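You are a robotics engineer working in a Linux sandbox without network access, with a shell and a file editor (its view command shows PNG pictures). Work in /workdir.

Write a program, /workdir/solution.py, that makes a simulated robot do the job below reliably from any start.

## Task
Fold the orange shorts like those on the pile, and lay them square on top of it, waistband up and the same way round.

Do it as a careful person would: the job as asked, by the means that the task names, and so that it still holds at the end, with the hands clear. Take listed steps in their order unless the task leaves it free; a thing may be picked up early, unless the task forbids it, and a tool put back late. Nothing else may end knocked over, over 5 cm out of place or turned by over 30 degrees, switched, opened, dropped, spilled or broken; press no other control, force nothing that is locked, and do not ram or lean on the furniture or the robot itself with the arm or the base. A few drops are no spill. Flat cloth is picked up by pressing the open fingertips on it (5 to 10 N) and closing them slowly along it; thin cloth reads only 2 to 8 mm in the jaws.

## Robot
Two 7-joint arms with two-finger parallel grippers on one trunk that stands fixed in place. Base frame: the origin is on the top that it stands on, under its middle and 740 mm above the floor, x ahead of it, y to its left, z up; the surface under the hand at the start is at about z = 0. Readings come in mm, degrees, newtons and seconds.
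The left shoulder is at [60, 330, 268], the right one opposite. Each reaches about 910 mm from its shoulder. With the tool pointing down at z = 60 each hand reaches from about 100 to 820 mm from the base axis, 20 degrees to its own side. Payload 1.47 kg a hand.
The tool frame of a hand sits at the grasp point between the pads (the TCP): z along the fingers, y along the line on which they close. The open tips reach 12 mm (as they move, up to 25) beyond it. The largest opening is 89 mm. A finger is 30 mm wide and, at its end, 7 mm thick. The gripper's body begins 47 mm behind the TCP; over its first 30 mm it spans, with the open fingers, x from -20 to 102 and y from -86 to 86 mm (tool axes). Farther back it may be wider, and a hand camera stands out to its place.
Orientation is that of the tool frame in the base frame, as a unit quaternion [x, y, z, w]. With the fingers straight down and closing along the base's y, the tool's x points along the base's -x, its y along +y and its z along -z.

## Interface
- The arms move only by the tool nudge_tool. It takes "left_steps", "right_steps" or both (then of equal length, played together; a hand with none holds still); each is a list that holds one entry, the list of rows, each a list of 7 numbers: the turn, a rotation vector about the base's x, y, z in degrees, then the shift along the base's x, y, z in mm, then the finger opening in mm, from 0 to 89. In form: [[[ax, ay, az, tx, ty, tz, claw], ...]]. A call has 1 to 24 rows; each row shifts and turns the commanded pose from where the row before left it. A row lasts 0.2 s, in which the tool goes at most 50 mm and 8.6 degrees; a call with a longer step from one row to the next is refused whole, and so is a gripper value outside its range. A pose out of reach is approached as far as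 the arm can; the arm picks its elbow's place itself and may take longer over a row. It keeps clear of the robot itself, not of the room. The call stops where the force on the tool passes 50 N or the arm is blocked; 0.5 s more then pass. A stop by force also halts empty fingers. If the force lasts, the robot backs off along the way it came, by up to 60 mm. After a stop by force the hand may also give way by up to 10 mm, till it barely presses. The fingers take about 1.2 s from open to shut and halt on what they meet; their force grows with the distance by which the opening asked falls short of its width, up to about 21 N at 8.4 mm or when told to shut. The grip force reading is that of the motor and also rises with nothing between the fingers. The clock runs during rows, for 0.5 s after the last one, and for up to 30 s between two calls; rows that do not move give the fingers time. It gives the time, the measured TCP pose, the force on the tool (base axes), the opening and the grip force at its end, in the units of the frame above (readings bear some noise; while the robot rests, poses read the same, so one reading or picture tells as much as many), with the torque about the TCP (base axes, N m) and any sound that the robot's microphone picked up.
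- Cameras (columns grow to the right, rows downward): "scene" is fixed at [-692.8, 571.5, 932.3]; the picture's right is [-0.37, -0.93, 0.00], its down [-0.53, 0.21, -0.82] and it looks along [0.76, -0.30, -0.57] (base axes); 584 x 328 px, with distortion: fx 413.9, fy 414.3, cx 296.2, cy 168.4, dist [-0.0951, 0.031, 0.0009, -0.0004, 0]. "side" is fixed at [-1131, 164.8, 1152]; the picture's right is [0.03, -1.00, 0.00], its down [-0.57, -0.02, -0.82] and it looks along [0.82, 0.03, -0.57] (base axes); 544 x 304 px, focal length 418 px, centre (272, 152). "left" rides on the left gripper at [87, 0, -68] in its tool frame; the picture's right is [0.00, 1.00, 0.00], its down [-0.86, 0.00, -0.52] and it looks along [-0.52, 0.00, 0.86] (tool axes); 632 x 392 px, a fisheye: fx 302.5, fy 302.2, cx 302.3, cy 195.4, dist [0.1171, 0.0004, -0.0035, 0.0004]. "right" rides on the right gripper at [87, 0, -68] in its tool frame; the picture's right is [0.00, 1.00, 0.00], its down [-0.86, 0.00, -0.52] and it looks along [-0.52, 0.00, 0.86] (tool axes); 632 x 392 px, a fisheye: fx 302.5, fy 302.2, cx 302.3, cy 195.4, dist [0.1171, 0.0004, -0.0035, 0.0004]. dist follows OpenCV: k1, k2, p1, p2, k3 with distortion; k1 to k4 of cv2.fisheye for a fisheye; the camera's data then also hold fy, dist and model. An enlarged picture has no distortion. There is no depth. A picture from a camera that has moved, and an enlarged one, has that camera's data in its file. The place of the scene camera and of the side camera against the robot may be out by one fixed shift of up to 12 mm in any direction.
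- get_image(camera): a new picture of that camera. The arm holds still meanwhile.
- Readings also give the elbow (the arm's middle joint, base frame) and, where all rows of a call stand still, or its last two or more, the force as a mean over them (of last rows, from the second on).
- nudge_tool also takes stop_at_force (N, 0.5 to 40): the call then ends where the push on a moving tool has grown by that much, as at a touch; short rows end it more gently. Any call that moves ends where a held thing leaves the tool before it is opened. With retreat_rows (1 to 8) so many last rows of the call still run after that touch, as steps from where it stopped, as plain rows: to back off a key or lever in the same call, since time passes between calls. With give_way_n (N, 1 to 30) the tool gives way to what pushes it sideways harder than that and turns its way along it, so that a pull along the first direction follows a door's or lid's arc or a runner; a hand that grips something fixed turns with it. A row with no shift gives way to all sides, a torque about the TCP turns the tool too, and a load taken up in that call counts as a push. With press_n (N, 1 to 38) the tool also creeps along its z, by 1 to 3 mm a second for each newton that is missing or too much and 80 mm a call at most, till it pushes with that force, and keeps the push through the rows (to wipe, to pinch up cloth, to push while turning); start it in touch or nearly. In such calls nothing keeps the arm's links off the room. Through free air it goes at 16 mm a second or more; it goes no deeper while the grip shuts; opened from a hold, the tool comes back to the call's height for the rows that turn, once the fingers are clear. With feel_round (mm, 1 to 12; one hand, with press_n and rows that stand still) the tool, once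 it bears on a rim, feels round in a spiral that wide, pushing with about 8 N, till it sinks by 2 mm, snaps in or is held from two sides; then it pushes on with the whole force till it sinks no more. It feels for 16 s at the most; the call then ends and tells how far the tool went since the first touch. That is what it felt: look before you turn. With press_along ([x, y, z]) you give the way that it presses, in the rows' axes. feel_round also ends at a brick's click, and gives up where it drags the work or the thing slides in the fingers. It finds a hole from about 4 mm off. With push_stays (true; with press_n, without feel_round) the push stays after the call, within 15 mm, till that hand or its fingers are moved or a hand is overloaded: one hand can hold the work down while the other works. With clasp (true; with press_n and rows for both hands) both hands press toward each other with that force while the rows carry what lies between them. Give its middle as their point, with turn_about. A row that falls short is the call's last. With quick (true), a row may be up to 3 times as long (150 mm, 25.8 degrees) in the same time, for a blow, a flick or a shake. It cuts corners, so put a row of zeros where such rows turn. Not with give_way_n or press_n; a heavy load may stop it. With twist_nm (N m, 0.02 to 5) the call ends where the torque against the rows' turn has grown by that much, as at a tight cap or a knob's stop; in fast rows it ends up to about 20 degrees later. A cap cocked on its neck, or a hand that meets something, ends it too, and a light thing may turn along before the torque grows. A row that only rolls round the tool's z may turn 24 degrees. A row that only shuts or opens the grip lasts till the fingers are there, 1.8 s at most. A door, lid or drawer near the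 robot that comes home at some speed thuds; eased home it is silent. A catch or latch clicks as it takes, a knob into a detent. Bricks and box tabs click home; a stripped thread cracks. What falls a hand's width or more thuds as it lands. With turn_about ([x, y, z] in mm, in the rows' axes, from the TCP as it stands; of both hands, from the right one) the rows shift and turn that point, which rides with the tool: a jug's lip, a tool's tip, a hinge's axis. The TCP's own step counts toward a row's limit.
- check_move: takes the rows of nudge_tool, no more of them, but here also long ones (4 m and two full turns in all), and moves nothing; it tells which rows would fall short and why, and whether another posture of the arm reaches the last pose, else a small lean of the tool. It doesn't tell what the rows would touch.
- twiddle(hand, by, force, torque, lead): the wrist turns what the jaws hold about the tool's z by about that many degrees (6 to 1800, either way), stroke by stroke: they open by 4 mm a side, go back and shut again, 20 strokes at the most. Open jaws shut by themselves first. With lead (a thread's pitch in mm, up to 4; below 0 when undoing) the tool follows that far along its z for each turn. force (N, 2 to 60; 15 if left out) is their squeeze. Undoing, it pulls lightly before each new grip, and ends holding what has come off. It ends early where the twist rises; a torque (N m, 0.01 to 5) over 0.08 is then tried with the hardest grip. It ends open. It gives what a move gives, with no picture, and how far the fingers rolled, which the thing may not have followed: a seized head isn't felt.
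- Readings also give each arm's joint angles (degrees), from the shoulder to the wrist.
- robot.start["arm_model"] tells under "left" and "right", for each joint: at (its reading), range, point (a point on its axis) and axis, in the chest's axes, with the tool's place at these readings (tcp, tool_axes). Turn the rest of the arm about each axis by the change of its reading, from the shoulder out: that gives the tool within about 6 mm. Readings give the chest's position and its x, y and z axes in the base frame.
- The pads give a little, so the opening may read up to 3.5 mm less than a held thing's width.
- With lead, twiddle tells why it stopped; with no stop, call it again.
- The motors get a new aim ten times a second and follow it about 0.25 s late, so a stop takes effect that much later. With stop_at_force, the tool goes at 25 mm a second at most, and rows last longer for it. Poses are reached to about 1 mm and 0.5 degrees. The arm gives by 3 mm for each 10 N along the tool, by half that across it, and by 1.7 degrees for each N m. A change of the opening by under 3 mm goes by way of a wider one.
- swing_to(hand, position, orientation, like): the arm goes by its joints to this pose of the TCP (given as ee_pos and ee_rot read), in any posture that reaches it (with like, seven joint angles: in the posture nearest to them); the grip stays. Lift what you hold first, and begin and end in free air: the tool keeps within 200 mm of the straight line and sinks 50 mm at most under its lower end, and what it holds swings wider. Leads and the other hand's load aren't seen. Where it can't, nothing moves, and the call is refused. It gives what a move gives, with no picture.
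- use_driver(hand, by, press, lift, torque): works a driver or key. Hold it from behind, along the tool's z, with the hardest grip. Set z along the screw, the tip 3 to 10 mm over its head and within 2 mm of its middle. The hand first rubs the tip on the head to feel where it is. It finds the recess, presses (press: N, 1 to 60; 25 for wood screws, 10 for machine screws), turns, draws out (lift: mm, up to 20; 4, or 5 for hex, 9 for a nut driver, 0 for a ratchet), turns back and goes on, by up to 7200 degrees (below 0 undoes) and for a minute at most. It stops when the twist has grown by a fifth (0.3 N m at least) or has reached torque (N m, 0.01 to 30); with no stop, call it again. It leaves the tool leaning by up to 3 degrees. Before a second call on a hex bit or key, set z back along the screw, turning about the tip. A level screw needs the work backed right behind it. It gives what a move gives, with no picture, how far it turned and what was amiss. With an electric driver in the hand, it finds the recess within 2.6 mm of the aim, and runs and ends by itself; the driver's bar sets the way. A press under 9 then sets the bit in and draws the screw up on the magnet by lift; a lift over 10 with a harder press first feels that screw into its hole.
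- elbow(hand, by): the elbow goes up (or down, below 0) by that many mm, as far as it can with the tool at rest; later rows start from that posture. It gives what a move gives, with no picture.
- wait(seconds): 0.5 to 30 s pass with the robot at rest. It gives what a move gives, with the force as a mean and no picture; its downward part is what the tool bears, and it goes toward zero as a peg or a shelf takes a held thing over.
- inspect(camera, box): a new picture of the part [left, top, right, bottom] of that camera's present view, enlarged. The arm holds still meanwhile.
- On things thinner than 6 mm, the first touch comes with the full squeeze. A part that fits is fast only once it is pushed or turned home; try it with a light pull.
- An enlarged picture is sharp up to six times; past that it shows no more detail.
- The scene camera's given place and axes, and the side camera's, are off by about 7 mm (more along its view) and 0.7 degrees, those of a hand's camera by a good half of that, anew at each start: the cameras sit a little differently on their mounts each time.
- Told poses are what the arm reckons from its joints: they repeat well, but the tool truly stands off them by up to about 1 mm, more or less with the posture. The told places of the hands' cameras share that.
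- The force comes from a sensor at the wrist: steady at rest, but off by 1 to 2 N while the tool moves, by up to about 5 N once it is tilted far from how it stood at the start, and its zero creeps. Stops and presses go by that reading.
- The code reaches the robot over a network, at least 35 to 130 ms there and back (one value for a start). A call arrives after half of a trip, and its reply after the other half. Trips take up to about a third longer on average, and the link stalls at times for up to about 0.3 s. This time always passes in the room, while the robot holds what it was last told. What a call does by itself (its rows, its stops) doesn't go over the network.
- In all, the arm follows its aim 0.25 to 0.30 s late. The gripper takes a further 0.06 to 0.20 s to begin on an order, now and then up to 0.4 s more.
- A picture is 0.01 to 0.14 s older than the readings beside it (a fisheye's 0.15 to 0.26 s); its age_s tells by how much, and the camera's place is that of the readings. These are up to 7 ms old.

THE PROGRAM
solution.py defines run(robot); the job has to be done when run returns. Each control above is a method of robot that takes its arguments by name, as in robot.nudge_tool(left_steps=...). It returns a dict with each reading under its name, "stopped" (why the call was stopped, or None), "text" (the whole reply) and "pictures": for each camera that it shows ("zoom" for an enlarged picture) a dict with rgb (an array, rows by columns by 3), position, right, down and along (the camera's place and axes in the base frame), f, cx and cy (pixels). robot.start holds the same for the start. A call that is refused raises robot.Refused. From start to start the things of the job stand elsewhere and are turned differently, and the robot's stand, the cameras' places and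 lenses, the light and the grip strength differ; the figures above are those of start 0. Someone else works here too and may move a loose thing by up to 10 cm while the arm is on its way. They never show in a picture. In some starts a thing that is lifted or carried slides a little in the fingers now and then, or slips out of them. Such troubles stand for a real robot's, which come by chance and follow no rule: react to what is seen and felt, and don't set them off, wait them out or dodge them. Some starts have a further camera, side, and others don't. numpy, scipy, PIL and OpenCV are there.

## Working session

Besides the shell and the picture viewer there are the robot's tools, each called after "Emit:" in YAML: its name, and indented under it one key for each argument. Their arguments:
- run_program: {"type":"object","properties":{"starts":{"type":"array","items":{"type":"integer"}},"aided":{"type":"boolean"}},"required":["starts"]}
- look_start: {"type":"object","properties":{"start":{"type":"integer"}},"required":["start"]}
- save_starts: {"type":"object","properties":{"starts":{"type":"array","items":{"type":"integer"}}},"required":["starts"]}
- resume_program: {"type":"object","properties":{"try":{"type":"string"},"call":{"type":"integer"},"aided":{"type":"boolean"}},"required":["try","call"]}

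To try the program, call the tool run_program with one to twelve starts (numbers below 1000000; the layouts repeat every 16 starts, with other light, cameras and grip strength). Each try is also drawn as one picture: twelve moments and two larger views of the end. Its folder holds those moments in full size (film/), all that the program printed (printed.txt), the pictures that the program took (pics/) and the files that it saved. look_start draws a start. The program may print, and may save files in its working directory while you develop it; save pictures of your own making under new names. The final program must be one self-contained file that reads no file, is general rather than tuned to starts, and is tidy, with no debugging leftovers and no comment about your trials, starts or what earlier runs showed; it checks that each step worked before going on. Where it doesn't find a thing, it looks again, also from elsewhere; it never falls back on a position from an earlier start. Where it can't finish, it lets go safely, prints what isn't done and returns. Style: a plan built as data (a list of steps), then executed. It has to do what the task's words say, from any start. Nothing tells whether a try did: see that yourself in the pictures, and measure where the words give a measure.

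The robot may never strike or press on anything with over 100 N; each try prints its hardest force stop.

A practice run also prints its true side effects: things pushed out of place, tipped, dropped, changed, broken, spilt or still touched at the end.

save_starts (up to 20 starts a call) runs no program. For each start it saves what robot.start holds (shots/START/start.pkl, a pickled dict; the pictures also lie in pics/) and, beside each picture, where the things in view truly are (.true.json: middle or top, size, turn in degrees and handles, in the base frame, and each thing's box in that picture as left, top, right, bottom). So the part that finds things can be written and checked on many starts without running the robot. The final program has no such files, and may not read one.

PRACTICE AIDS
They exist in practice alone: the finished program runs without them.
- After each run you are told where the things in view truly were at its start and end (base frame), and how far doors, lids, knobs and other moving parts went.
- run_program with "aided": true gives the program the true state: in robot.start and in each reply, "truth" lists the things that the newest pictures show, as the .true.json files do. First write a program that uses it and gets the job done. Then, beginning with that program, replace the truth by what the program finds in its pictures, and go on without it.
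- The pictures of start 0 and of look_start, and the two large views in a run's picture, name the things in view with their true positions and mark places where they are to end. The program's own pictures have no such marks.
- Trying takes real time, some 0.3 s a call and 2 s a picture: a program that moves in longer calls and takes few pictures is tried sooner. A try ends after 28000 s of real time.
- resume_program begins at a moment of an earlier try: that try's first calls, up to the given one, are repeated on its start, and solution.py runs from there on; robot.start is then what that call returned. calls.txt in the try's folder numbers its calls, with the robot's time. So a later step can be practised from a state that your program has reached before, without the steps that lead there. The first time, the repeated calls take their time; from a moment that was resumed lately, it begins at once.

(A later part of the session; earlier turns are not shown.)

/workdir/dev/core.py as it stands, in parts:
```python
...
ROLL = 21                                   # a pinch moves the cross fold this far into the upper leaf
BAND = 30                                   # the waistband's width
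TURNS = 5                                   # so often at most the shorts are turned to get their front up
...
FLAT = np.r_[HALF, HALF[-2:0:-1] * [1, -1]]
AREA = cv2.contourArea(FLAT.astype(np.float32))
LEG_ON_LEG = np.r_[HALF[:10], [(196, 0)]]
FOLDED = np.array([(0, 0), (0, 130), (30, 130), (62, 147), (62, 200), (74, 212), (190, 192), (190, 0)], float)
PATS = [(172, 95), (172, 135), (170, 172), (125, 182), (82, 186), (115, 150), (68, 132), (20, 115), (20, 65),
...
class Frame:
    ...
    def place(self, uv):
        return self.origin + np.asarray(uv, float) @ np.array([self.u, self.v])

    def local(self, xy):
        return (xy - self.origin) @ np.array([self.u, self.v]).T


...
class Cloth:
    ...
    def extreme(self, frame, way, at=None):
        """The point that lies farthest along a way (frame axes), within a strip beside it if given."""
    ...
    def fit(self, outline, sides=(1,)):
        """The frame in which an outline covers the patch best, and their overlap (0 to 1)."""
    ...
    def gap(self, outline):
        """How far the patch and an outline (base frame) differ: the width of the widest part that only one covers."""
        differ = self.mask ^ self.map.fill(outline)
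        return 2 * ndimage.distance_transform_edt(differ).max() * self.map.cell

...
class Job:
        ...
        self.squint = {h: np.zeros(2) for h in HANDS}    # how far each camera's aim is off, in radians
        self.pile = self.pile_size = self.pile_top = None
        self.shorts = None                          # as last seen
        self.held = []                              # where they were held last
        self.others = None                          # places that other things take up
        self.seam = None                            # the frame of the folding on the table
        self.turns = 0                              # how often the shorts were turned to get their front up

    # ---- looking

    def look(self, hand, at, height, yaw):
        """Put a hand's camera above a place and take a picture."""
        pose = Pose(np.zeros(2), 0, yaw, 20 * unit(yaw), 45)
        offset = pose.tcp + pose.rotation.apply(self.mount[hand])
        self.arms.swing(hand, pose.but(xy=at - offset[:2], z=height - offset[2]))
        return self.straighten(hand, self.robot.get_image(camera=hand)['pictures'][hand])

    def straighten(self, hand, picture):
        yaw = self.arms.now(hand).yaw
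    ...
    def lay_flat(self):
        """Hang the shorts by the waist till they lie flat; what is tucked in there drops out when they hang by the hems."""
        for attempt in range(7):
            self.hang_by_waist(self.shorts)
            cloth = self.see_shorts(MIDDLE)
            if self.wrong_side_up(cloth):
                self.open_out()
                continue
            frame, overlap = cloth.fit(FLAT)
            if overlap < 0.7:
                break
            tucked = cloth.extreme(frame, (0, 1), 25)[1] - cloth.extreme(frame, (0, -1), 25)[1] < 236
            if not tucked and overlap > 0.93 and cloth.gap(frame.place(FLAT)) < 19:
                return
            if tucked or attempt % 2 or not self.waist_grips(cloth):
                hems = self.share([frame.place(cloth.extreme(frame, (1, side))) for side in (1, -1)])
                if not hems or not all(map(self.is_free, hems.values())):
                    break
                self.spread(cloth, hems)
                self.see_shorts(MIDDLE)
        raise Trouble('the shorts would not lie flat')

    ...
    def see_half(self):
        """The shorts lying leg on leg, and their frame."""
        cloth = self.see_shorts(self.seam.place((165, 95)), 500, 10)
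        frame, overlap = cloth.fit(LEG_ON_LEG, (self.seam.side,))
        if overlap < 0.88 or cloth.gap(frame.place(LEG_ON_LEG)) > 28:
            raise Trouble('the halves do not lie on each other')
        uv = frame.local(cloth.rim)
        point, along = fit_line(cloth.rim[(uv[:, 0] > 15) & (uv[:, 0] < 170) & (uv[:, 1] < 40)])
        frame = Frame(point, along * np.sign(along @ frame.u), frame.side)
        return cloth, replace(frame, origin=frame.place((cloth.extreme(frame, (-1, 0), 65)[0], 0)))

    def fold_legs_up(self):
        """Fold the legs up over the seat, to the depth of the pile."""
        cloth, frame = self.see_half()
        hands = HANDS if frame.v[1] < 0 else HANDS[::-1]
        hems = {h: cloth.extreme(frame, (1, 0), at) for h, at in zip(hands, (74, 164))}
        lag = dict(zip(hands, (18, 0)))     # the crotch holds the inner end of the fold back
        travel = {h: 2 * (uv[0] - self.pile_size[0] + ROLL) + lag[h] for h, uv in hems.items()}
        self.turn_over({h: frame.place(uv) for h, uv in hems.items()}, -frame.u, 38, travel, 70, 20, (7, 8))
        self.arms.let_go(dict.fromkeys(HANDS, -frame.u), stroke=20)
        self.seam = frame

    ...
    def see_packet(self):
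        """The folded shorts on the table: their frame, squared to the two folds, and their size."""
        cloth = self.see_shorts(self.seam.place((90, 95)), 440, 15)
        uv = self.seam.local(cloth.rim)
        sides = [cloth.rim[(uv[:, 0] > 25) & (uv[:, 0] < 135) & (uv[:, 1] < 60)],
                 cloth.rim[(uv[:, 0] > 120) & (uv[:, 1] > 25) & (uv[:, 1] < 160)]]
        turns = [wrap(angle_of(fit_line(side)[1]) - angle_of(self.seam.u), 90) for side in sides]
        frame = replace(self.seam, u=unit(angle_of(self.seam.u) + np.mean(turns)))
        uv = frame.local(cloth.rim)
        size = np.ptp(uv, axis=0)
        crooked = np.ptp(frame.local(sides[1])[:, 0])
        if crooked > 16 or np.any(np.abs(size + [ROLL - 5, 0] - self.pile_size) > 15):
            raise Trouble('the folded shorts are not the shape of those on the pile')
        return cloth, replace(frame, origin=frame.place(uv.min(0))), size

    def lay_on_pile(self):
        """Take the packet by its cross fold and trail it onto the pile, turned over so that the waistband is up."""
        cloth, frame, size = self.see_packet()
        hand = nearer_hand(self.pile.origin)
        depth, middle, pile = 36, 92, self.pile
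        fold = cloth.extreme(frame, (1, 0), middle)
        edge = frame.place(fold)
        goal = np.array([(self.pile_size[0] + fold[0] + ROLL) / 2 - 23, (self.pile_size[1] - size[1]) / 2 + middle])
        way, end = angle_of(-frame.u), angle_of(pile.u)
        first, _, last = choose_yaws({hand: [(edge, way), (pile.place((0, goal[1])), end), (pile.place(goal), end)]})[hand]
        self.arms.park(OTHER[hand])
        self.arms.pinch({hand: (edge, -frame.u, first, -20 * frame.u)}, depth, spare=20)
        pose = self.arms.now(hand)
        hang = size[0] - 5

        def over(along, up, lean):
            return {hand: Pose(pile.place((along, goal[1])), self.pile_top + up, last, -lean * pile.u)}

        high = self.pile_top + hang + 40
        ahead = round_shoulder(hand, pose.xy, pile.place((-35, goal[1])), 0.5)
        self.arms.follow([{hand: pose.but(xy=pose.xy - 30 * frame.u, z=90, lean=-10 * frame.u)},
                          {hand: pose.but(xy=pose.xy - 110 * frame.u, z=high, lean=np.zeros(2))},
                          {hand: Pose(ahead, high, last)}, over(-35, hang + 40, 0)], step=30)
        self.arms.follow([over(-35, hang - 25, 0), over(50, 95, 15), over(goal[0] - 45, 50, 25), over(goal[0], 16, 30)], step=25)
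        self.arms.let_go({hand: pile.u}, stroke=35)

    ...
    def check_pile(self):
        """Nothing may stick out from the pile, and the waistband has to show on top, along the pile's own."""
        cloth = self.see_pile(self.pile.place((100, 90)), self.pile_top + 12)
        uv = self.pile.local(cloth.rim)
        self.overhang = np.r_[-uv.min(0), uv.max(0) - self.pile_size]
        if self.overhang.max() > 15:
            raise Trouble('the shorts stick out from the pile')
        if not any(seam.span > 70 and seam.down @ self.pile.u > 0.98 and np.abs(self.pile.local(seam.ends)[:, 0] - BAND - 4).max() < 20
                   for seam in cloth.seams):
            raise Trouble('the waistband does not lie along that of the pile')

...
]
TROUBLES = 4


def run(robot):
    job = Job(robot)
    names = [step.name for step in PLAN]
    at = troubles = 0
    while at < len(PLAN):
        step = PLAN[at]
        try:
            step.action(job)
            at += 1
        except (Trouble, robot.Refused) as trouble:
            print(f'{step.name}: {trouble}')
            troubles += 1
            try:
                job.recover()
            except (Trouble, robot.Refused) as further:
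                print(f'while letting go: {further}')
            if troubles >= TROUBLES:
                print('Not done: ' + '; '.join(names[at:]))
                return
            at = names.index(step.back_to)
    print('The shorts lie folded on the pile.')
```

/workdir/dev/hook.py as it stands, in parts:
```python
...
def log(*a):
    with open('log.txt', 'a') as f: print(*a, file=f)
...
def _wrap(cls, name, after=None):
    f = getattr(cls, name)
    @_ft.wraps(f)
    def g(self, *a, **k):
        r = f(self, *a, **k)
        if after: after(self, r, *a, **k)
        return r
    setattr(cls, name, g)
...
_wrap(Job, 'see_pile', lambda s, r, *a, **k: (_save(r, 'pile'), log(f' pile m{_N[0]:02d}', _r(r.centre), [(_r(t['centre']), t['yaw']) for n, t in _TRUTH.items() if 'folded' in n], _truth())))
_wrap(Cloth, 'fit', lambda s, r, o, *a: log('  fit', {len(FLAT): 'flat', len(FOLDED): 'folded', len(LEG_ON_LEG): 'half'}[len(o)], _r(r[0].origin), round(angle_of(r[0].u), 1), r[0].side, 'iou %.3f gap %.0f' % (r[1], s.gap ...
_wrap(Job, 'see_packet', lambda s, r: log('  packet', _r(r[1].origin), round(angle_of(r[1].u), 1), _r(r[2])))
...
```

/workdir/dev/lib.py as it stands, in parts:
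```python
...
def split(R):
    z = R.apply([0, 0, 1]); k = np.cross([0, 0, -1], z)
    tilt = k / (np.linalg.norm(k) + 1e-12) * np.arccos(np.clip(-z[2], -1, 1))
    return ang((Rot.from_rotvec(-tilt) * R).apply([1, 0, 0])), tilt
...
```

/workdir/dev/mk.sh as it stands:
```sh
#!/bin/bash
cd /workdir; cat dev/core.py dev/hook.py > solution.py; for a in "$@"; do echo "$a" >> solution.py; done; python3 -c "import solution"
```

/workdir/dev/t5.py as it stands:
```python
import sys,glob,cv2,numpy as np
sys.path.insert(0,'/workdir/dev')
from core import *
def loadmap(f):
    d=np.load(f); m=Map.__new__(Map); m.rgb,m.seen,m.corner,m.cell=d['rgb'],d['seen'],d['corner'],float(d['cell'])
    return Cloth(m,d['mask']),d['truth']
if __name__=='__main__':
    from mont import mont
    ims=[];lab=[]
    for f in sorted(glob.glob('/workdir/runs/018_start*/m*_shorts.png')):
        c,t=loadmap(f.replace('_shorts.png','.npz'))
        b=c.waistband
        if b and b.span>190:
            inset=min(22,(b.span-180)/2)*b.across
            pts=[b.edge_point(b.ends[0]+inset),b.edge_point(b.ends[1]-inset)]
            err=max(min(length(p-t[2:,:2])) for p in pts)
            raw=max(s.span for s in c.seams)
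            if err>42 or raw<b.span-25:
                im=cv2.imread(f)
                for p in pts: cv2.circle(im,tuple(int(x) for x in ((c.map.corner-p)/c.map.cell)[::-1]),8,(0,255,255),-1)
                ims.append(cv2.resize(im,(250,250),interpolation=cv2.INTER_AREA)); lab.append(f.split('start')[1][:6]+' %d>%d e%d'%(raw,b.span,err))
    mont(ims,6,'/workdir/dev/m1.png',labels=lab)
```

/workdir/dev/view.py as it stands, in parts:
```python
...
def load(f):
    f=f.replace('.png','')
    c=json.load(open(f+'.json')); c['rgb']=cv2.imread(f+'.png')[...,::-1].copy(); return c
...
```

View /workdir/dev/m1.png

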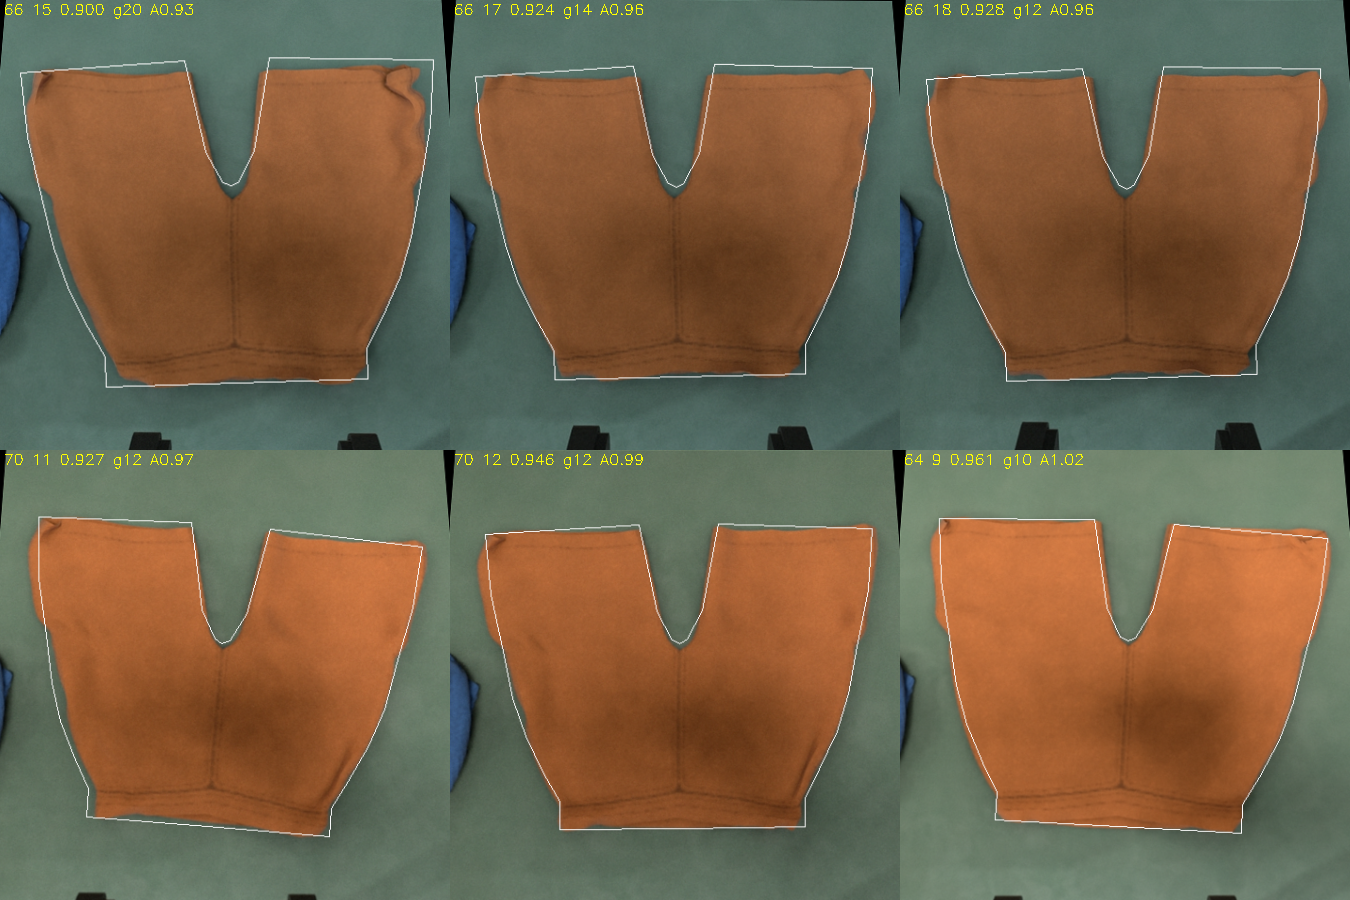

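```bash
cd /workdir; ls shots | head -30; python3 - <<'E'
import json,glob
for d in sorted(glob.glob('shots/*'),key=lambda s:int(s.split('/')[1]) if s.split('/')[1].isdigit() else -1):
    fs=glob.glob(d+'/pics/*scene*.true.json')
    if not fs: continue
    t=json.load(open(fs[0]))
    t=t if isinstance(t,list) else t.get('things',t)
    print(d,[(x['name'][:10],x.get('size')) for x in t if 'folded' in x['name']][:1])
E
cat runs/027_start66/pics/*right*.json | head -40; ls runs/027_start66/pics | head
```

```text
0
1
10
11
12
13
14
15
2
3
4
5
6
7
8
9
shots/0 []
shots/1 []
shots/2 []
shots/3 []
shots/4 []
shots/5 []
shots/6 []
shots/7 []
shots/8 []
shots/9 []
shots/10 []
shots/11 []
shots/12 []
shots/13 []
shots/14 []
shots/15 []
{"position": [377.9, 14.0, 398.8], "right": [0.0011, 1.0, -0.002], "down": [0.8556, 0.0, 0.5177], "along": [0.5177, -0.0023, -0.8556], "f": 302.5, "cx": 302.3, "cy": 195.4, "fy": 302.2, "dist": [0.1171, 0.0004, -0.0035, 0.0004], "model": "fisheye", "age_s": 0.175}{"position": [387.6, -65.8, 620.7], "right": [0.0014, -1.0, -0.0018], "down": [-0.9812, -0.0017, 0.1926], "along": [-0.1926, 0.0015, -0.9812], "f": 302.5, "cx": 302.3, "cy": 195.4, "fy": 302.2, "dist": [0.1171, 0.0004, -0.0035, 0.0004], "model": "fisheye", "age_s": 0.155}{"position": [148.1, -480.5, 410.4], "right": [-0.3355, 0.942, 0.0017], "down": [0.9237, 0.3287, 0.1971], "along": [0.185, 0.0676, -0.9804], "f": 302.5, "cx": 302.3, "cy": 195.4, "fy": 302.2, "dist": [0.1171, 0.0004, -0.0035, 0.0004], "model": "fisheye", "age_s": 0.185}{"position": [126.9, -524.1, 416.7], "right": [-0.1371, 0.9906, -0.0049], "down": [0.9717, 0.1354, 0.1937], "along": [0.1925, 0.0218, -0.9811], "f": 302.5, "cx": 302.3, "cy": 195.4, "fy": 302.2, "dist": [0.1171, 0.0004, -0.0035, 0.0004], "model": "fisheye",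 "age_s": 0.172}{"position": [125.3, -526.3, 416.5], "right": [0.4803, -0.8771, -0.0047], "down": [-0.8602, -0.472, 0.1928], "along": [-0.1714, -0.0886, -0.9812], "f": 302.5, "cx": 302.3, "cy": 195.4, "fy": 302.2, "dist": [0.1171, 0.0004, -0.0035, 0.0004], "model": "fisheye", "age_s": 0.179}{"position": [121.7, 169.0, 519.8], "right": [0.9883, -0.1524, 0.0047], "down": [-0.1503, -0.969, 0.196], "along": [-0.0253, -0.1944, -0.9806], "f": 302.5, "cx": 302.3, "cy": 195.4, "fy": 302.2, "dist": [0.1171, 0.0004, -0.0035, 0.0004], "model": "fisheye", "age_s": 0.166}{"position": [386.8, -243.3, 620.9], "right": [-0.0039, -1.0, -0.0034], "down": [-0.9814, 0.0031, 0.1924], "along": [-0.1923, 0.0041, -0.9813], "f": 302.5, "cx": 302.3, "cy": 195.4, "fy": 302.2, "dist": [0.1171, 0.0004, -0.0035, 0.0004], "model": "fisheye", "age_s": 0.174}{"position": [386.8, -241.8, 620.6], "right": [0.0008, -1.0, 0.0034], "down": [-0.9818, -0.0001, 0.1898], "along": [-0.1898, -0.0035, -0.9818], "f": 302.5, "cx": 302.3, "cy": 195.4, "fy": 302.2, "dist": [0.1171, 0.0004, -0.0035, 0.0004], "model": "fisheye", "age_s": 0.171}{"position": [387.1, -65.6, 621.4], "right": [0.0024, -1.0, 0.0016], "down": [-0.9815, -0.002, 0.1913], "along": [-0.1913, -0.0021, -0.9815], "f": 302.5, "cx": 302.3, "cy": 195.4, "fy": 302.2, "dist": [0.1171, 0.0004, -0.0035, 0.0004], "model": "fisheye", "age_s": 0.162}{"position": [387.9, -242.3, 620.1], "right": [-0.0012, -1.0, 0.0007], "down": [-0.9808, 0.0014, 0.1952], "along": [-0.1952, -0.0005, -0.9808], "f": 302.5, "cx": 302.3, "cy": 195.4, "fy": 302.2, "dist": [0.1171, 0.0004, -0.0035, 0.0004], "model": "fisheye", "age_s": 0.166}{"position": [386.6, -65.9, 620.6], "right": [0.0032, -1.0, -0.0025], "down": [-0.982, -0.0037, 0.1887], "along": [-0.1887, 0.0018, -0.982], "f":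 302.5, "cx": 302.3, "cy": 195.4, "fy": 302.2, "dist": [0.1171, 0.0004, -0.0035, 0.0004], "model": "fisheye", "age_s": 0.172}{"position": [386.7, -66.1, 620.8], "right": [-0.0003, -1.0, -0.0011], "down": [-0.9818, 0.0001, 0.1898], "along": [-0.1898, 0.0011, -0.9818], "f": 302.5, "cx": 302.3, "cy": 195.4, "fy": 302.2, "dist": [0.1171, 0.0004, -0.0035, 0.0004], "model": "fisheye", "age_s": 0.184}{"position": [386.9, -242.7, 620.3], "right": [-0.0016, -1.0, -0.0], "down": [-0.982, 0.0016, 0.1886], "along": [-0.1886, 0.0003, -0.982], "f": 302.5, "cx": 302.3, "cy": 195.4, "fy": 302.2, "dist": [0.1171, 0.0004, -0.0035, 0.0004], "model": "fisheye", "age_s": 0.178}{"position": [387.2, -66.1, 621.0], "right": [-0.0019, -1.0, 0.0019], "down": [-0.9812, 0.0023, 0.1931], "along": [-0.1931, -0.0015, -0.9812], "f": 302.5, "cx": 302.3, "cy": 195.4, "fy": 302.2, "dist": [0.1171, 0.0004, -0.0035, 0.0004], "model": "fisheye", "age_s": 0.172}{"position": [387.0, -65.9, 620.4], "right": [0.002, -1.0, -0.0021], "down": [-0.9818, -0.0023, 0.19], "along": [-0.19, 0.0016, -0.9818], "f": 302.5, "cx": 302.3, "cy": 195.4, "fy": 302.2, "dist": [0.1171, 0.0004, -0.0035, 0.0004], "model": "fisheye", "age_s": 0.165}{"position": [387.2, -66.0, 620.9], "right": [-0.0016, -1.0, -0.0025], "down": [-0.9818, 0.0011, 0.1902], "along": [-0.1902, 0.0027, -0.9818], "f": 302.5, "cx": 302.3, "cy": 195.4, "fy": 302.2, "dist": [0.1171, 0.0004, -0.0035, 0.0004], "model": "fisheye", "age_s": 0.178}{"position": [387.3, -65.8, 620.6], "right": [-0.0007, -1.0, 0.0012], "down": [-0.9817, 0.0009, 0.1907], "along": [-0.1907, -0.0012, -0.9817], "f": 302.5, "cx": 302.3, "cy": 195.4, "fy": 302.2, "dist": [0.1171, 0.0004, -0.0035, 0.0004], "model": "fisheye", "age_s": 0.181}{"position": [387.1, -65.8, 620.5], "right": [0.0002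, -1.0, -0.0002], "down": [-0.9816, -0.0003, 0.1911], "along": [-0.1911, 0.0001, -0.9816], "f": 302.5, "cx": 302.3, "cy": 195.4, "fy": 302.2, "dist": [0.1171, 0.0004, -0.0035, 0.0004], "model": "fisheye", "age_s": 0.16}{"position": [387.5, -66.0, 620.6], "right": [0.0003, -1.0, -0.0042], "down": [-0.9815, -0.001, 0.1914], "along": [-0.1914, 0.0041, -0.9815], "f": 302.5, "cx": 302.3, "cy": 195.4, "fy": 302.2, "dist": [0.1171, 0.0004, -0.0035, 0.0004], "model": "fisheye", "age_s": 0.161}{"position": [387.7, -66.7, 620.4], "right": [0.001, -1.0, -0.0026], "down": [-0.9812, -0.0014, 0.1928], "along": [-0.1928, 0.0023, -0.9812], "f": 302.5, "cx": 302.3, "cy": 195.4, "fy": 302.2, "dist": [0.1171, 0.0004, -0.0035, 0.0004], "model": "fisheye", "age_s": 0.163}{"position": [387.3, -66.2, 620.8], "right": [-0.0038, -1.0, -0.0005], "down": [-0.9813, 0.0037, 0.1925], "along": [-0.1925, 0.0013, -0.9813], "f": 302.5, "cx": 302.3, "cy": 195.4, "fy": 302.2, "dist": [0.1171, 0.0004, -0.0035, 0.0004], "model": "fisheye", "age_s": 0.174}000_left.json
000_left.png
000_right.json
000_right.png
000_scene.json
000_scene.png
000_side.json
000_side.png
006_right.json
006_right.png
```

```bash
cd /workdir; ls shots/0 shots/0/pics; python3 - <<'E'
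import json,glob
for k in range(16):
    fs=glob.glob(f'shots/{k}/**/*.true.json',recursive=True)
    out=set()
    for f in fs:
        t=json.load(open(f))
        if k==0 and 'scene' in f: print(json.dumps(t)[:1500])
        t=t if isinstance(t,list) else [v for v in t.values() if isinstance(v,list)][0]
        for x in t:
            if isinstance(x,dict) and 'folded' in x.get('name',''): out.add(str(x.get('size')))
    print(k,out)
E
grep -h "PILE" runs/02[2-7]_start*/log.txt -H | awk -F'start' '{print $2}' | sed 's/\/log.txt://' | awk '!s[$1]++'
```

```text
shots/0:
pics
start.pkl

shots/0/pics:
000_left.json
000_left.png
000_left.true.json
000_right.json
000_right.png
000_right.true.json
000_scene.json
000_scene.png
000_scene.true.json
000_side.json
000_side.png
000_side.true.json
{"time_s": 0.0, "things": [{"name": "orange shorts", "centre": [103.0, 160.0, 27.0], "corners": [[19.0, 101.0, 7.0], [192.0, 84.0, 13.0], [207.0, 204.0, 18.0], [-8.0, 231.0, 4.0]], "top_z": 81.0, "own_corners": [[103.0, 207.0, 2.0], [101.0, 107.0, 1.0], [94.0, 103.0, 32.0], [47.0, 115.0, 2.0]], "lies_open": 0.27, "neck": [113.0, 78.0, 28.0], "box": [294, 220, 357, 283]}, {"name": "blue plug", "centre": [499.0, 581.0, 7.0], "size": [15.0, 15.0, 48.0], "yaw": -90.0, "tilt": 90, "foot_top_z": [-1.0, 16.0], "box": [166, 201, 171, 210]}, {"name": "blue t-shirt", "centre": [340.0, 260.0, 29.0], "corners": [[230.0, 241.0, 2.0], [405.0, 150.0, 7.0], [433.0, 310.0, 2.0], [297.0, 371.0, 20.0]], "top_z": 92.0, "own_corners": [[442.0, 212.0, 2.0], [343.0, 324.0, 1.0], [343.0, 303.0, 20.0], [376.0, 181.0, 1.0]], "lies_open": 0.21, "neck": [272.0, 283.0, 5.0], "box": [237, 185, 298, 234]}]}
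0 set()
1 set()
2 set()
3 set()
4 set()
5 set()
6 set()
7 set()
8 set()
9 set()
10 set()
11 set()
12 set()
13 set()
14 set()
15 set()
35  PILE [ 187.8 -434.9] -172.1 [190, 210] top 46.3
36  PILE [ 168.7 -435.3] 173.5 [192, 212] top 46.1
37  PILE [ 194.7 -414.6] 177.4 [191, 210] top 46.8
38  PILE [ 223.5 -432.6] 172.2 [186, 205] top 46.0
39  PILE [ 181.7 -440.3] -175.6 [189, 208] top 45.3
40  PILE [ 208.  -400.1] -180.0 [192, 211] top 46.5
41  PILE [ 153.5 -473.3] -179.6 [190, 209] top 46.0
42  PILE [ 146.8 -462.5] -179.6 [191, 210] top 46.2
43  PILE [ 149.2 -470.3] 177.0 [188, 207] top 46.2
44  PILE [ 198.5 -402.4] -177.0 [192, 212] top 45.3
46  PILE [ 143.  -412.8] 179.2 [194, 214] top 46.3
47  PILE [ 221.7 -423.9] 174.6 [187, 206] top 45.5
64  PILE [ 215.9 -399. ] -179.2 [189, 208] top 45.8
65  PILE [ 194.1 -429.4] 176.5 [189, 209] top 46.5
66  PILE [ 206.9 -447.2] 173.6 [185, 204] top 46.0
67  PILE [ 183.4 -428.2] -172.0 [192, 212] top 46.0
68  PILE [ 161.3 -431.6] 173.7 [191, 210] top 46.8
69  PILE [ 205.2 -412.4] 177.8 [188, 206] top 45.9
70  PILE [ 226.7 -426.7] 171.9 [189, 207] top 46.3
71  PILE [ 180.9 -436.9] -175.7 [189, 208] top 45.3
72  PILE [ 212.  -408.1] 179.7 [188, 207] top 46.6
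73  PILE [ 147.  -473.5] -179.6 [193, 213] top 46.3
76  PILE [ 196.2 -396.9] -176.9 [189, 208] top 45.5
77  PILE [ 191.7 -427.9] 179.3 [188, 207] top 46.5
```

```bash
cd /workdir; ls runs/027_start64 runs/027_start64/film runs/027_start64/pics | tr '\n' ' '; tail -12 runs/027_start64/log.txt; grep -h "packet\|BEFORE\|OVERHANG" runs/022_start*/log.txt runs/027_start*/log.txt | paste -sd' ' | sed 's/packet/\npacket/g'
```

```text
runs/027_start64: calls.txt film film.png log.txt m01.npz m01_pile.png m02.npz m02_pile.png m03.npz m03_pile.png m04.npz m04_shorts.png m05.npz m05_shorts.png m06.npz m06_shorts.png m07.npz m07_shorts.png m08.npz m08_shorts.png m09.npz m09_shorts.png m10.npz m10_shorts.png m11.npz m11_pile.png m12.npz m12_shorts.png m13.npz m13_pile.png m14.npz m14_pile.png pics printed.txt solution.py  runs/027_start64/film: 00_0s.png 01_25s.png 02_42s.png 03_65s.png 04_85s.png 05_106s.png 06_127s.png 07_154s.png 08_185s.png 09_221s.png 10_263s.png 11_306s.png  runs/027_start64/pics: 000_left.json 000_left.png 000_right.json 000_right.png 000_scene.json 000_scene.png 000_side.json 000_side.png 006_right.json 006_right.png 009_right.json 009_right.png 010_zoom.json 010_zoom.png 017_right.json 017_right.png 018_zoom.json 018_zoom.png 022_right.json 022_right.png 023_zoom.json 023_zoom.png 025_right.json 025_right.png 026_zoom.json 026_zoom.png 040_right.json 040_right.png 041_zoom.json 041_zoom.png 054_right.json 054_right.png 055_zoom.json 055_zoom.png 073_right.json 073_right.png 074_zoom.json 074_zoom.png 091_right.json 091_right.png 092_zoom.json 092_zoom.png 111_right.json 111_right.png 112_zoom.json 112_zoom.png 124_right.json 124_right.png 125_zoom.json 125_zoom.png 136_right.json 136_right.png 137_zoom.json 137_zoom.png 140_right.json 140_right.png 141_zoom.json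 141_zoom.png 152_right.json 152_right.png 153_zoom.json 153_zoom.png 164_right.json 164_right.png 165_zoom.json 165_zoom.png    126 nudge t=280 r[101,-557,109] F[0,0,0] w0.0 q[-67,-32,-14,165,-8,56,-74] top80 
   127 nudge t=285 r[200,-472,109] F[0,0,0] w0.0 q[-51,-30,6,164,3,63,-49] top80 
   128 nudge t=290 r[100,-435,106] F[0,0,0] w0.0 q[-61,-26,-8,165,-3,79,-66] top79 
   129 nudge t=296 r[118,-498,83] F[0,0,1] w0.0 q[-62,-24,-10,165,-4,62,-68] top75 
   130 nudge t=298 r[118,-498,208] F[0,0,-1] w44.9 q[-62,-40,-7,152,-3,90,-67] top75 
## check the pile t=298 real=1837 call=130
   131 swing t=303 r[196,-479,336] F[0,0,0] w44.9 q[-37,-44,5,135,-12,102,129] top75 
 pile m14 [118, -499] [([121, -509, 38], -89.0), ([113, -520, 22], -88.0), ([117, -513, 7], -90.0)] T[[162,-609,47],[182,-592,54],[206,-521,54],[210,-533,67]] n[216,-409,60] open 0.33 top 75.0
  OVERHANG [2, 8, -1, -3]
## take the hands away t=303 real=1847 call=133
   134 swing t=306 r[340,-330,345] F[0,0,0] w44.9 q[0,-39,0,131,0,87,0] top75 
END real=1852
  
packet [244, -49] -0.2 [167, 214]   OVERHANG [4, 3, 1, -4]   
packet [245, -60] 2.7 [168, 215]   OVERHANG [3, 5, -1, -4]   
packet [222, -53] -3.9 [167, 216]   OVERHANG [3, 5, -1, -6]   
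packet [248, -67] -0.1 [161, 208]   OVERHANG [1, 4, 0, -1]   
packet [257, -58] 2.6 [171, 216]   OVERHANG [6, 6, 2, -3]   
packet [247, -54] 3.9 [164, 219]   OVERHANG [1, 6, 0, -4]   
packet [216, -65] -5.4 [162, 208]   OVERHANG [1, -1, 2, -3]   
packet [249, -54] -1.1 [165, 210]   OVERHANG [0, 1, -3, -3]   
packet [248, -59] -1.5 [174, 213]   OVERHANG [2, 5, 5, -4]   
packet [248, -66] -0.1 [168, 208]   OVERHANG [8, -1, -1, -3]   
packet [240, -57] -2.0 [163, 203]   OVERHANG [1, 1, -1, -6]   
packet [244, -62] -0.3 [163, 221]   BEFORE [3, 8, -1, -3]   OVERHANG [2, 8, -1, -3]   
packet [262, -69] -5.0 [160, 222]   BEFORE [1, 8, -1, -4]   OVERHANG [1, 9, 0, -4]   BEFORE [0, -1, -3, -4]   BEFORE [0, -1, -4, -4]   
packet [249, -63] 1.5 [158, 210]   BEFORE [1, 5, 1, -3]   OVERHANG [1, 5, 2, -3]   
packet [269, -57] -8.6 [160, 212]   BEFORE [4, 2, -4, -4]   OVERHANG [3, 2, -4, -4]   
packet [242, -68] 1.7 [169, 214]   BEFORE [4, 6, 2, -2]   OVERHANG [2, 6, 2, -3]   
packet [240, -61] -0.5 [165, 227]   BEFORE [1, 9, 2, -4]   OVERHANG [0, 9, 3, -4]   
packet [242, -64] 1.5 [174, 219]   BEFORE [8, 5, 2, -2]   OVERHANG [6, 5, 3, -2]   
packet [264, -54] -9.4 [164, 204]   BEFORE [2, -1, 3, -4]   OVERHANG [0, -1, 4, -3]
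```

View /workdir/runs/027_start64/film.png

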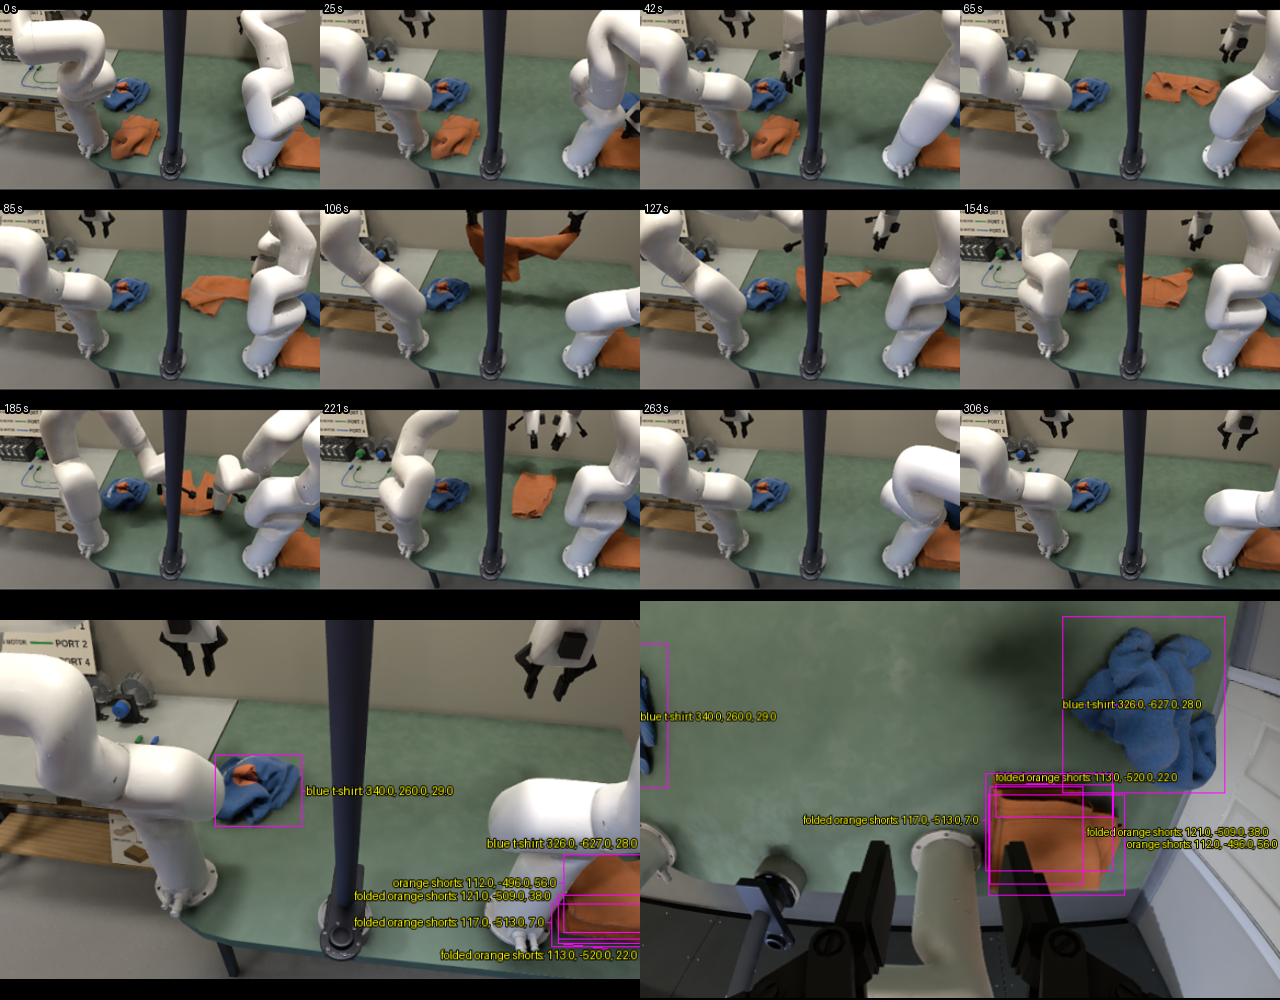

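```bash
cd /workdir/dev; cat > t13.py <<'E'
from t5 import *
import re
for d in sorted(glob.glob('/workdir/runs/022_start*')+glob.glob('/workdir/runs/027_start*')):
    L=open(d+'/log.txt').read()
    m=re.search(r'PILE \[[^\]]*\] \S+ \[(\d+), (\d+)\]',L); s=np.mean(np.array([int(m[1]),int(m[2])])/[189,208])
    out=[]
    for k in sorted(set(re.findall(r'seen m(\d+)[^\n]*\n  fit flat',L))):
        c,t=loadmap(f'{d}/m{k}.npz'); f,o=c.fit(FLAT); f2,o2=c.fit(FLAT*s)
        w=c.extreme(f2,(0,1),25)[1]-c.extreme(f2,(0,-1),25)[1]
        out.append(f'm{k} {o:.3f}>{o2:.3f} g{c.gap(f2.place(FLAT*s)):.0f} w{w/s:.0f} A{c.area/AREA/s/s:.2f}')
    print(d[-2:],f'{s:.3f}',' | '.join(out))
E
python3 t13.py
```

```text
35 1.007 m08 0.956>0.951 g12 w256 A1.01
36 1.018 m09 0.938>0.920 g14 w256 A0.97
37 1.010 m08 0.910>0.900 g18 w246 A0.96 | m09 0.958>0.954 g16 w260 A1.00
38 0.985 m08 0.792>0.812 g33 w235 A0.90 | m10 0.830>0.849 g58 w250 A0.90 | m12 0.934>0.951 g16 w255 A1.00 | m13 0.887>0.912 g20 w240 A0.96 | m15 0.905>0.929 g14 w254 A0.98
39 1.000 m08 0.861>0.861 g31 w238 A0.92 | m10 0.947>0.947 g12 w253 A1.00
40 1.015 m08 0.957>0.950 g10 w255 A1.00
41 1.005 m08 0.950>0.945 g22 w241 A0.99 | m09 0.944>0.937 g18 w251 A0.99
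42 1.010 m09 0.939>0.934 g28 w253 A0.99 | m10 0.956>0.951 g22 w257 A1.00
43 0.995 m08 0.936>0.942 g18 w247 A0.98
44 1.018 m08 0.959>0.953 g13 w254 A1.00
46 1.028 m09 0.946>0.903 g16 w246 A0.93
47 0.990 m08 0.924>0.936 g22 w254 A1.00 | m09 0.938>0.948 g14 w258 A1.01
64 1.000 m09 0.961>0.961 g10 w260 A1.02
65 1.002 m10 0.963>0.962 g10 w265 A1.02
66 0.980 m14 0.846>0.877 g34 w249 A0.92 | m15 0.900>0.932 g18 w255 A0.97 | m17 0.924>0.948 g10 w259 A1.00 | m18 0.928>0.949 g10 w260 A1.00
67 1.018 m10 0.893>0.866 g31 w230 A0.91
68 1.010 m09 0.847>0.832 g59 w242 A0.89 | m11 0.901>0.887 g20 w255 A0.94 | m13 0.958>0.952 g12 w260 A1.00 | m15 0.957>0.950 g10 w261 A1.00
69 0.993 m10 0.951>0.958 g9 w257 A1.01 | m22 0.944>0.950 g14 w263 A1.01
70 0.998 m11 0.927>0.930 g13 w247 A0.98 | m12 0.946>0.949 g12 w258 A1.00
71 1.000 m13 0.861>0.861 g28 w233 A0.91 | m15 0.955>0.955 g10 w255 A1.00
72 0.995 m15 0.947>0.951 g12 w267 A1.00
73 1.023 m11 0.959>0.947 g10 w255 A0.99
76 1.000 m10 0.955>0.955 g11 w266 A1.00
77 0.995 m10 0.951>0.955 g10 w260 A1.02
```

```bash
cd /workdir/dev; cp core.py core_v4.py; python3 - <<'E'
s=open('core.py').read()
def rep(a,b,n=1):
    global s
    assert s.count(a)==n,(a,s.count(a))
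    s=s.replace(a,b)
rep("(62, 147), (62, 200), (74, 212), (190, 192), (190, 0)]","(62, 147), (62, 198), (74, 208), (189, 190), (189, 0)]")
rep("""    # ---- looking

""","""    def sized(self, lengths):
        \"\"\"Lengths of the pattern, to the scale that the pile shows.\"\"\"
        return lengths * np.mean(self.pile_size / FOLDED.max(0))

    # ---- looking

""")
rep("""            frame, overlap = cloth.fit(FLAT)
            if overlap < 0.7:
                break
            tucked = cloth.extreme(frame, (0, 1), 25)[1] - cloth.extreme(frame, (0, -1), 25)[1] < 236
            if not tucked and overlap > 0.93 and cloth.gap(frame.place(FLAT)) < 19:
""","""            frame, overlap = cloth.fit(self.sized(FLAT))
            if overlap < 0.7:
                break
            tucked = cloth.extreme(frame, (0, 1), 25)[1] - cloth.extreme(frame, (0, -1), 25)[1] < self.sized(236)
            if not tucked and overlap > 0.928 and cloth.gap(frame.place(self.sized(FLAT))) < 19:
""")
rep("""        frame, overlap = cloth.fit(FLAT)
        frame = replace(frame, side=-self.pile.side)""","""        frame, overlap = cloth.fit(self.sized(FLAT))
        frame = replace(frame, side=-self.pile.side)""")
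rep("""        frame, overlap = cloth.fit(LEG_ON_LEG, (self.seam.side,))
        if overlap < 0.88 or cloth.gap(frame.place(LEG_ON_LEG)) > 28:""","""        frame, overlap = cloth.fit(self.sized(LEG_ON_LEG), (self.seam.side,))
        if overlap < 0.88 or cloth.gap(frame.place(self.sized(LEG_ON_LEG))) > 28:""")
rep("""        lag = dict(zip(hands, (18, 0)))     # the crotch holds the inner end of the fold back
        travel = {h: 2 * (uv[0] - self.pile_size[0] + ROLL) + lag[h] for h, uv in hems.items()}""",
"""        lag = dict(zip(hands, (8, -8)))     # the crotch holds the inner end of the fold back
        travel = {h: 2 * (uv[0] - self.pile_size[0] + ROLL) + lag[h] for h, uv in hems.items()}""")
rep("np.abs(size + [ROLL - 5, 0] - self.pile_size) > 15)","np.abs(size + [ROLL, -FLARE] - self.pile_size) > 15)")
rep("(self.pile_size[1] - size[1]) / 2 + middle])","(self.pile_size[1] - size[1] + FLARE) / 2 + middle])")
rep("""BAND = 30  ""","""FLARE = 7                                   # the raised hems make a packet look this much wider than it is
BAND = 30  """)
rep("""        self.overhang = np.r_[-uv.min(0), uv.max(0) - self.pile_size]
        if self.overhang.max() > 15:""","""        if max(*-uv.min(0), *(uv.max(0) - self.pile_size)) > 15:""")
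rep("""TROUBLES = 4
""","""TROUBLES = 10       # it gives up after so many setbacks,
PATIENCE = 2400     # or at one that comes after so many seconds
""")
rep("""        except (Trouble, robot.Refused) as trouble:""","""        except (Trouble, robot.Refused, ValueError) as trouble:""")
rep("""            if troubles >= TROUBLES:
                print('Not done: ' + '; '.join(names[at:]))
                return
""","""            if troubles >= TROUBLES or job.arms.reading['time'] > PATIENCE:
                print('Not done: ' + '; '.join(names[at:]))
                return
""")
open('core.py','w').write(s)
E
cd ..; cat runs/027_start67/log.txt | grep -n -B6 -A12 "slipped" | cut -c1-220; cat runs/027_start68/log.txt | grep -n -B6 -A10 "slipped" | cut -c1-220
```

```text
122-   102 swing t=215 l[256,26,228] F[0,0,0] w31.9 q[39,-24,19,140,4,60,129] top30 
123-   103 nudge t=217 l[256,26,32] F[-1,0,0] w58.1 q[33,3,25,153,-14,22,145] r[256,-152,32] F[0,0,0] w58.3 q[6,-19,50,172,31,21,115] top30 
124-   104 nudge t=225 l[283,18,28] F[-1,0,7] w6.7 q[32,8,22,149,-19,22,146] r[284,-151,27] F[-1,0,7] w11.3 q[-5,-12,53,169,22,17,117] top30 
125-   105 nudge t=226 l[282,19,30] F[-1,-1,1] w6.5 q[32,7,22,149,-18,23,145] r[283,-152,29] F[0,0,0] w11.3 q[-3,-14,51,169,24,18,115] top30 
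126-   106 nudge t=228 l[385,20,415] F[-1,0,0] w6.0 q[21,-4,21,90,1,94,133] r[385,-151,415] F[0,0,-1] w11.3 q[-8,-21,28,104,10,95,110] top404 
127-   107 nudge t=230 l[385,39,416] F[0,0,1] w0.0 q[20,-6,20,93,2,93,130] r[384,-169,415] F[0,0,-1] w10.8 q[-8,-23,25,106,10,95,106] top403 STOP stopped in row 3 (left hand): the held thing left the tool; the commanded 
128:!!  Trouble('the cloth slipped out of the fingers')
129- > recover
130-   108 nudge t=231 l[385,39,416] F[-1,-1,0] w45.6 q[20,-6,20,93,2,93,130] top403 
131-   109 swing t=235 l[340,330,345] F[0,0,0] w45.6 q[0,-39,0,131,0,88,0] top403 
132-   110 nudge t=239 r[338,12,493] F[0,0,-1] w3.6 q[20,-24,22,103,13,75,22] top482 
133-   111 nudge t=241 r[338,12,492] F[0,0,-1] w3.6 q[20,-24,22,103,13,75,22] top482 
134-   112 nudge t=245 r[490,-390,37] F[0,1,0] w3.6 q[2,14,-9,136,5,30,-31] top47 
135-   113 nudge t=247 r[492,-396,188] F[0,0,0] w31.7 q[2,-4,-10,128,-1,56,-28] top52 
136-## open the shorts out t=247 real=1587 call=113
137-   114 swing t=249 r[326,-240,527] F[0,0,0] w31.7 q[31,-41,-2,106,-11,96,26] top52 
138- seen m11 [407, -222] area 68 T[[371,-101,22],[313,-52,15],[371,-338,12],[502,-355,1]] n[492,-290,2] open 0.59 top 52.0
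139-  band 136 False
140- > draw_out
165-   144 swing t=292 r[510,134,227] F[0,0,0] w31.4 q[50,42,-6,56,0,85,46] top23 
166-   145 swing t=293 l[314,78,227] F[0,0,0] w31.8 q[25,-25,16,141,12,61,34] top23 
167-   146 nudge t=296 l[314,78,32] F[0,0,0] w44.0 q[24,2,20,155,9,19,36] r[529,133,32] F[0,0,1] w43.7 q[49,54,-5,68,1,62,45] top23 
168-   147 nudge t=303 l[315,58,27] F[0,2,7] w7.8 q[26,6,20,152,5,18,41] r[530,113,28] F[0,1,6] w3.3 q[48,51,-5,74,0,58,44] top32 
169-   148 nudge t=304 l[314,58,29] F[0,0,1] w7.8 q[26,5,20,153,5,19,41] r[529,113,28] F[0,1,3] w3.0 q[48,51,-5,74,0,59,44] top32 
170-   149 nudge t=305 l[315,18,105] F[0,-1,1] w0.0 q[28,-3,23,143,3,38,48] r[530,61,104] F[1,0,2] w3.0 q[44,35,-5,90,1,56,39] top108 STOP stopped in row 6 (left hand): the held thing left the tool; the commanded pose is
171:!!  Trouble('the cloth slipped out of the fingers')
172- > recover
173-   150 nudge t=306 r[529,63,95] F[0,0,0] w3.0 q[44,36,-5,90,2,55,39] top99 
174-   151 nudge t=308 l[313,22,205] F[0,0,0] w44.8 q[28,-14,21,135,7,57,45] top99 
175-   152 nudge t=311 r[529,62,205] F[0,0,0] w45.1 q[44,30,-4,81,1,70,39] top34 
176-## open the shorts out t=311 real=1919 call=152
177-   153 swing t=313 l[340,330,345] F[0,0,0] w44.8 q[0,-39,0,131,0,87,0] top34 
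178-   154 swing t=315 r[343,-69,426] F[0,1,0] w45.1 q[39,-27,9,115,-11,79,49] top34 
179- seen m14 [419, -70] area 107 T[[569,-260,11],[572,119,24],[265,61,4],[254,-174,18]] n[250,-65,2] open 0.93 top 34.0
180-  band 260 True
181-## lay them flat t=315 real=1928 call=156
```

```bash
cd /workdir/dev; python3 - <<'E'
s=open('hook.py').read()
s=s.replace("""_wrap(Cloth, 'fit',""","""def _over(s, r, *a, **k):
    if s.pile_size is not None:
        uv = s.pile.local(r.rim); s.overhang = np.r_[-uv.min(0), uv.max(0) - s.pile_size]
_wrap(Job, 'see_pile', _over)
_wrap(Cloth, 'fit',""")
open('hook.py','w').write(s)
E
cd ..; dev/mk.sh "T_MAX=850"
```

```text
(no output)
```

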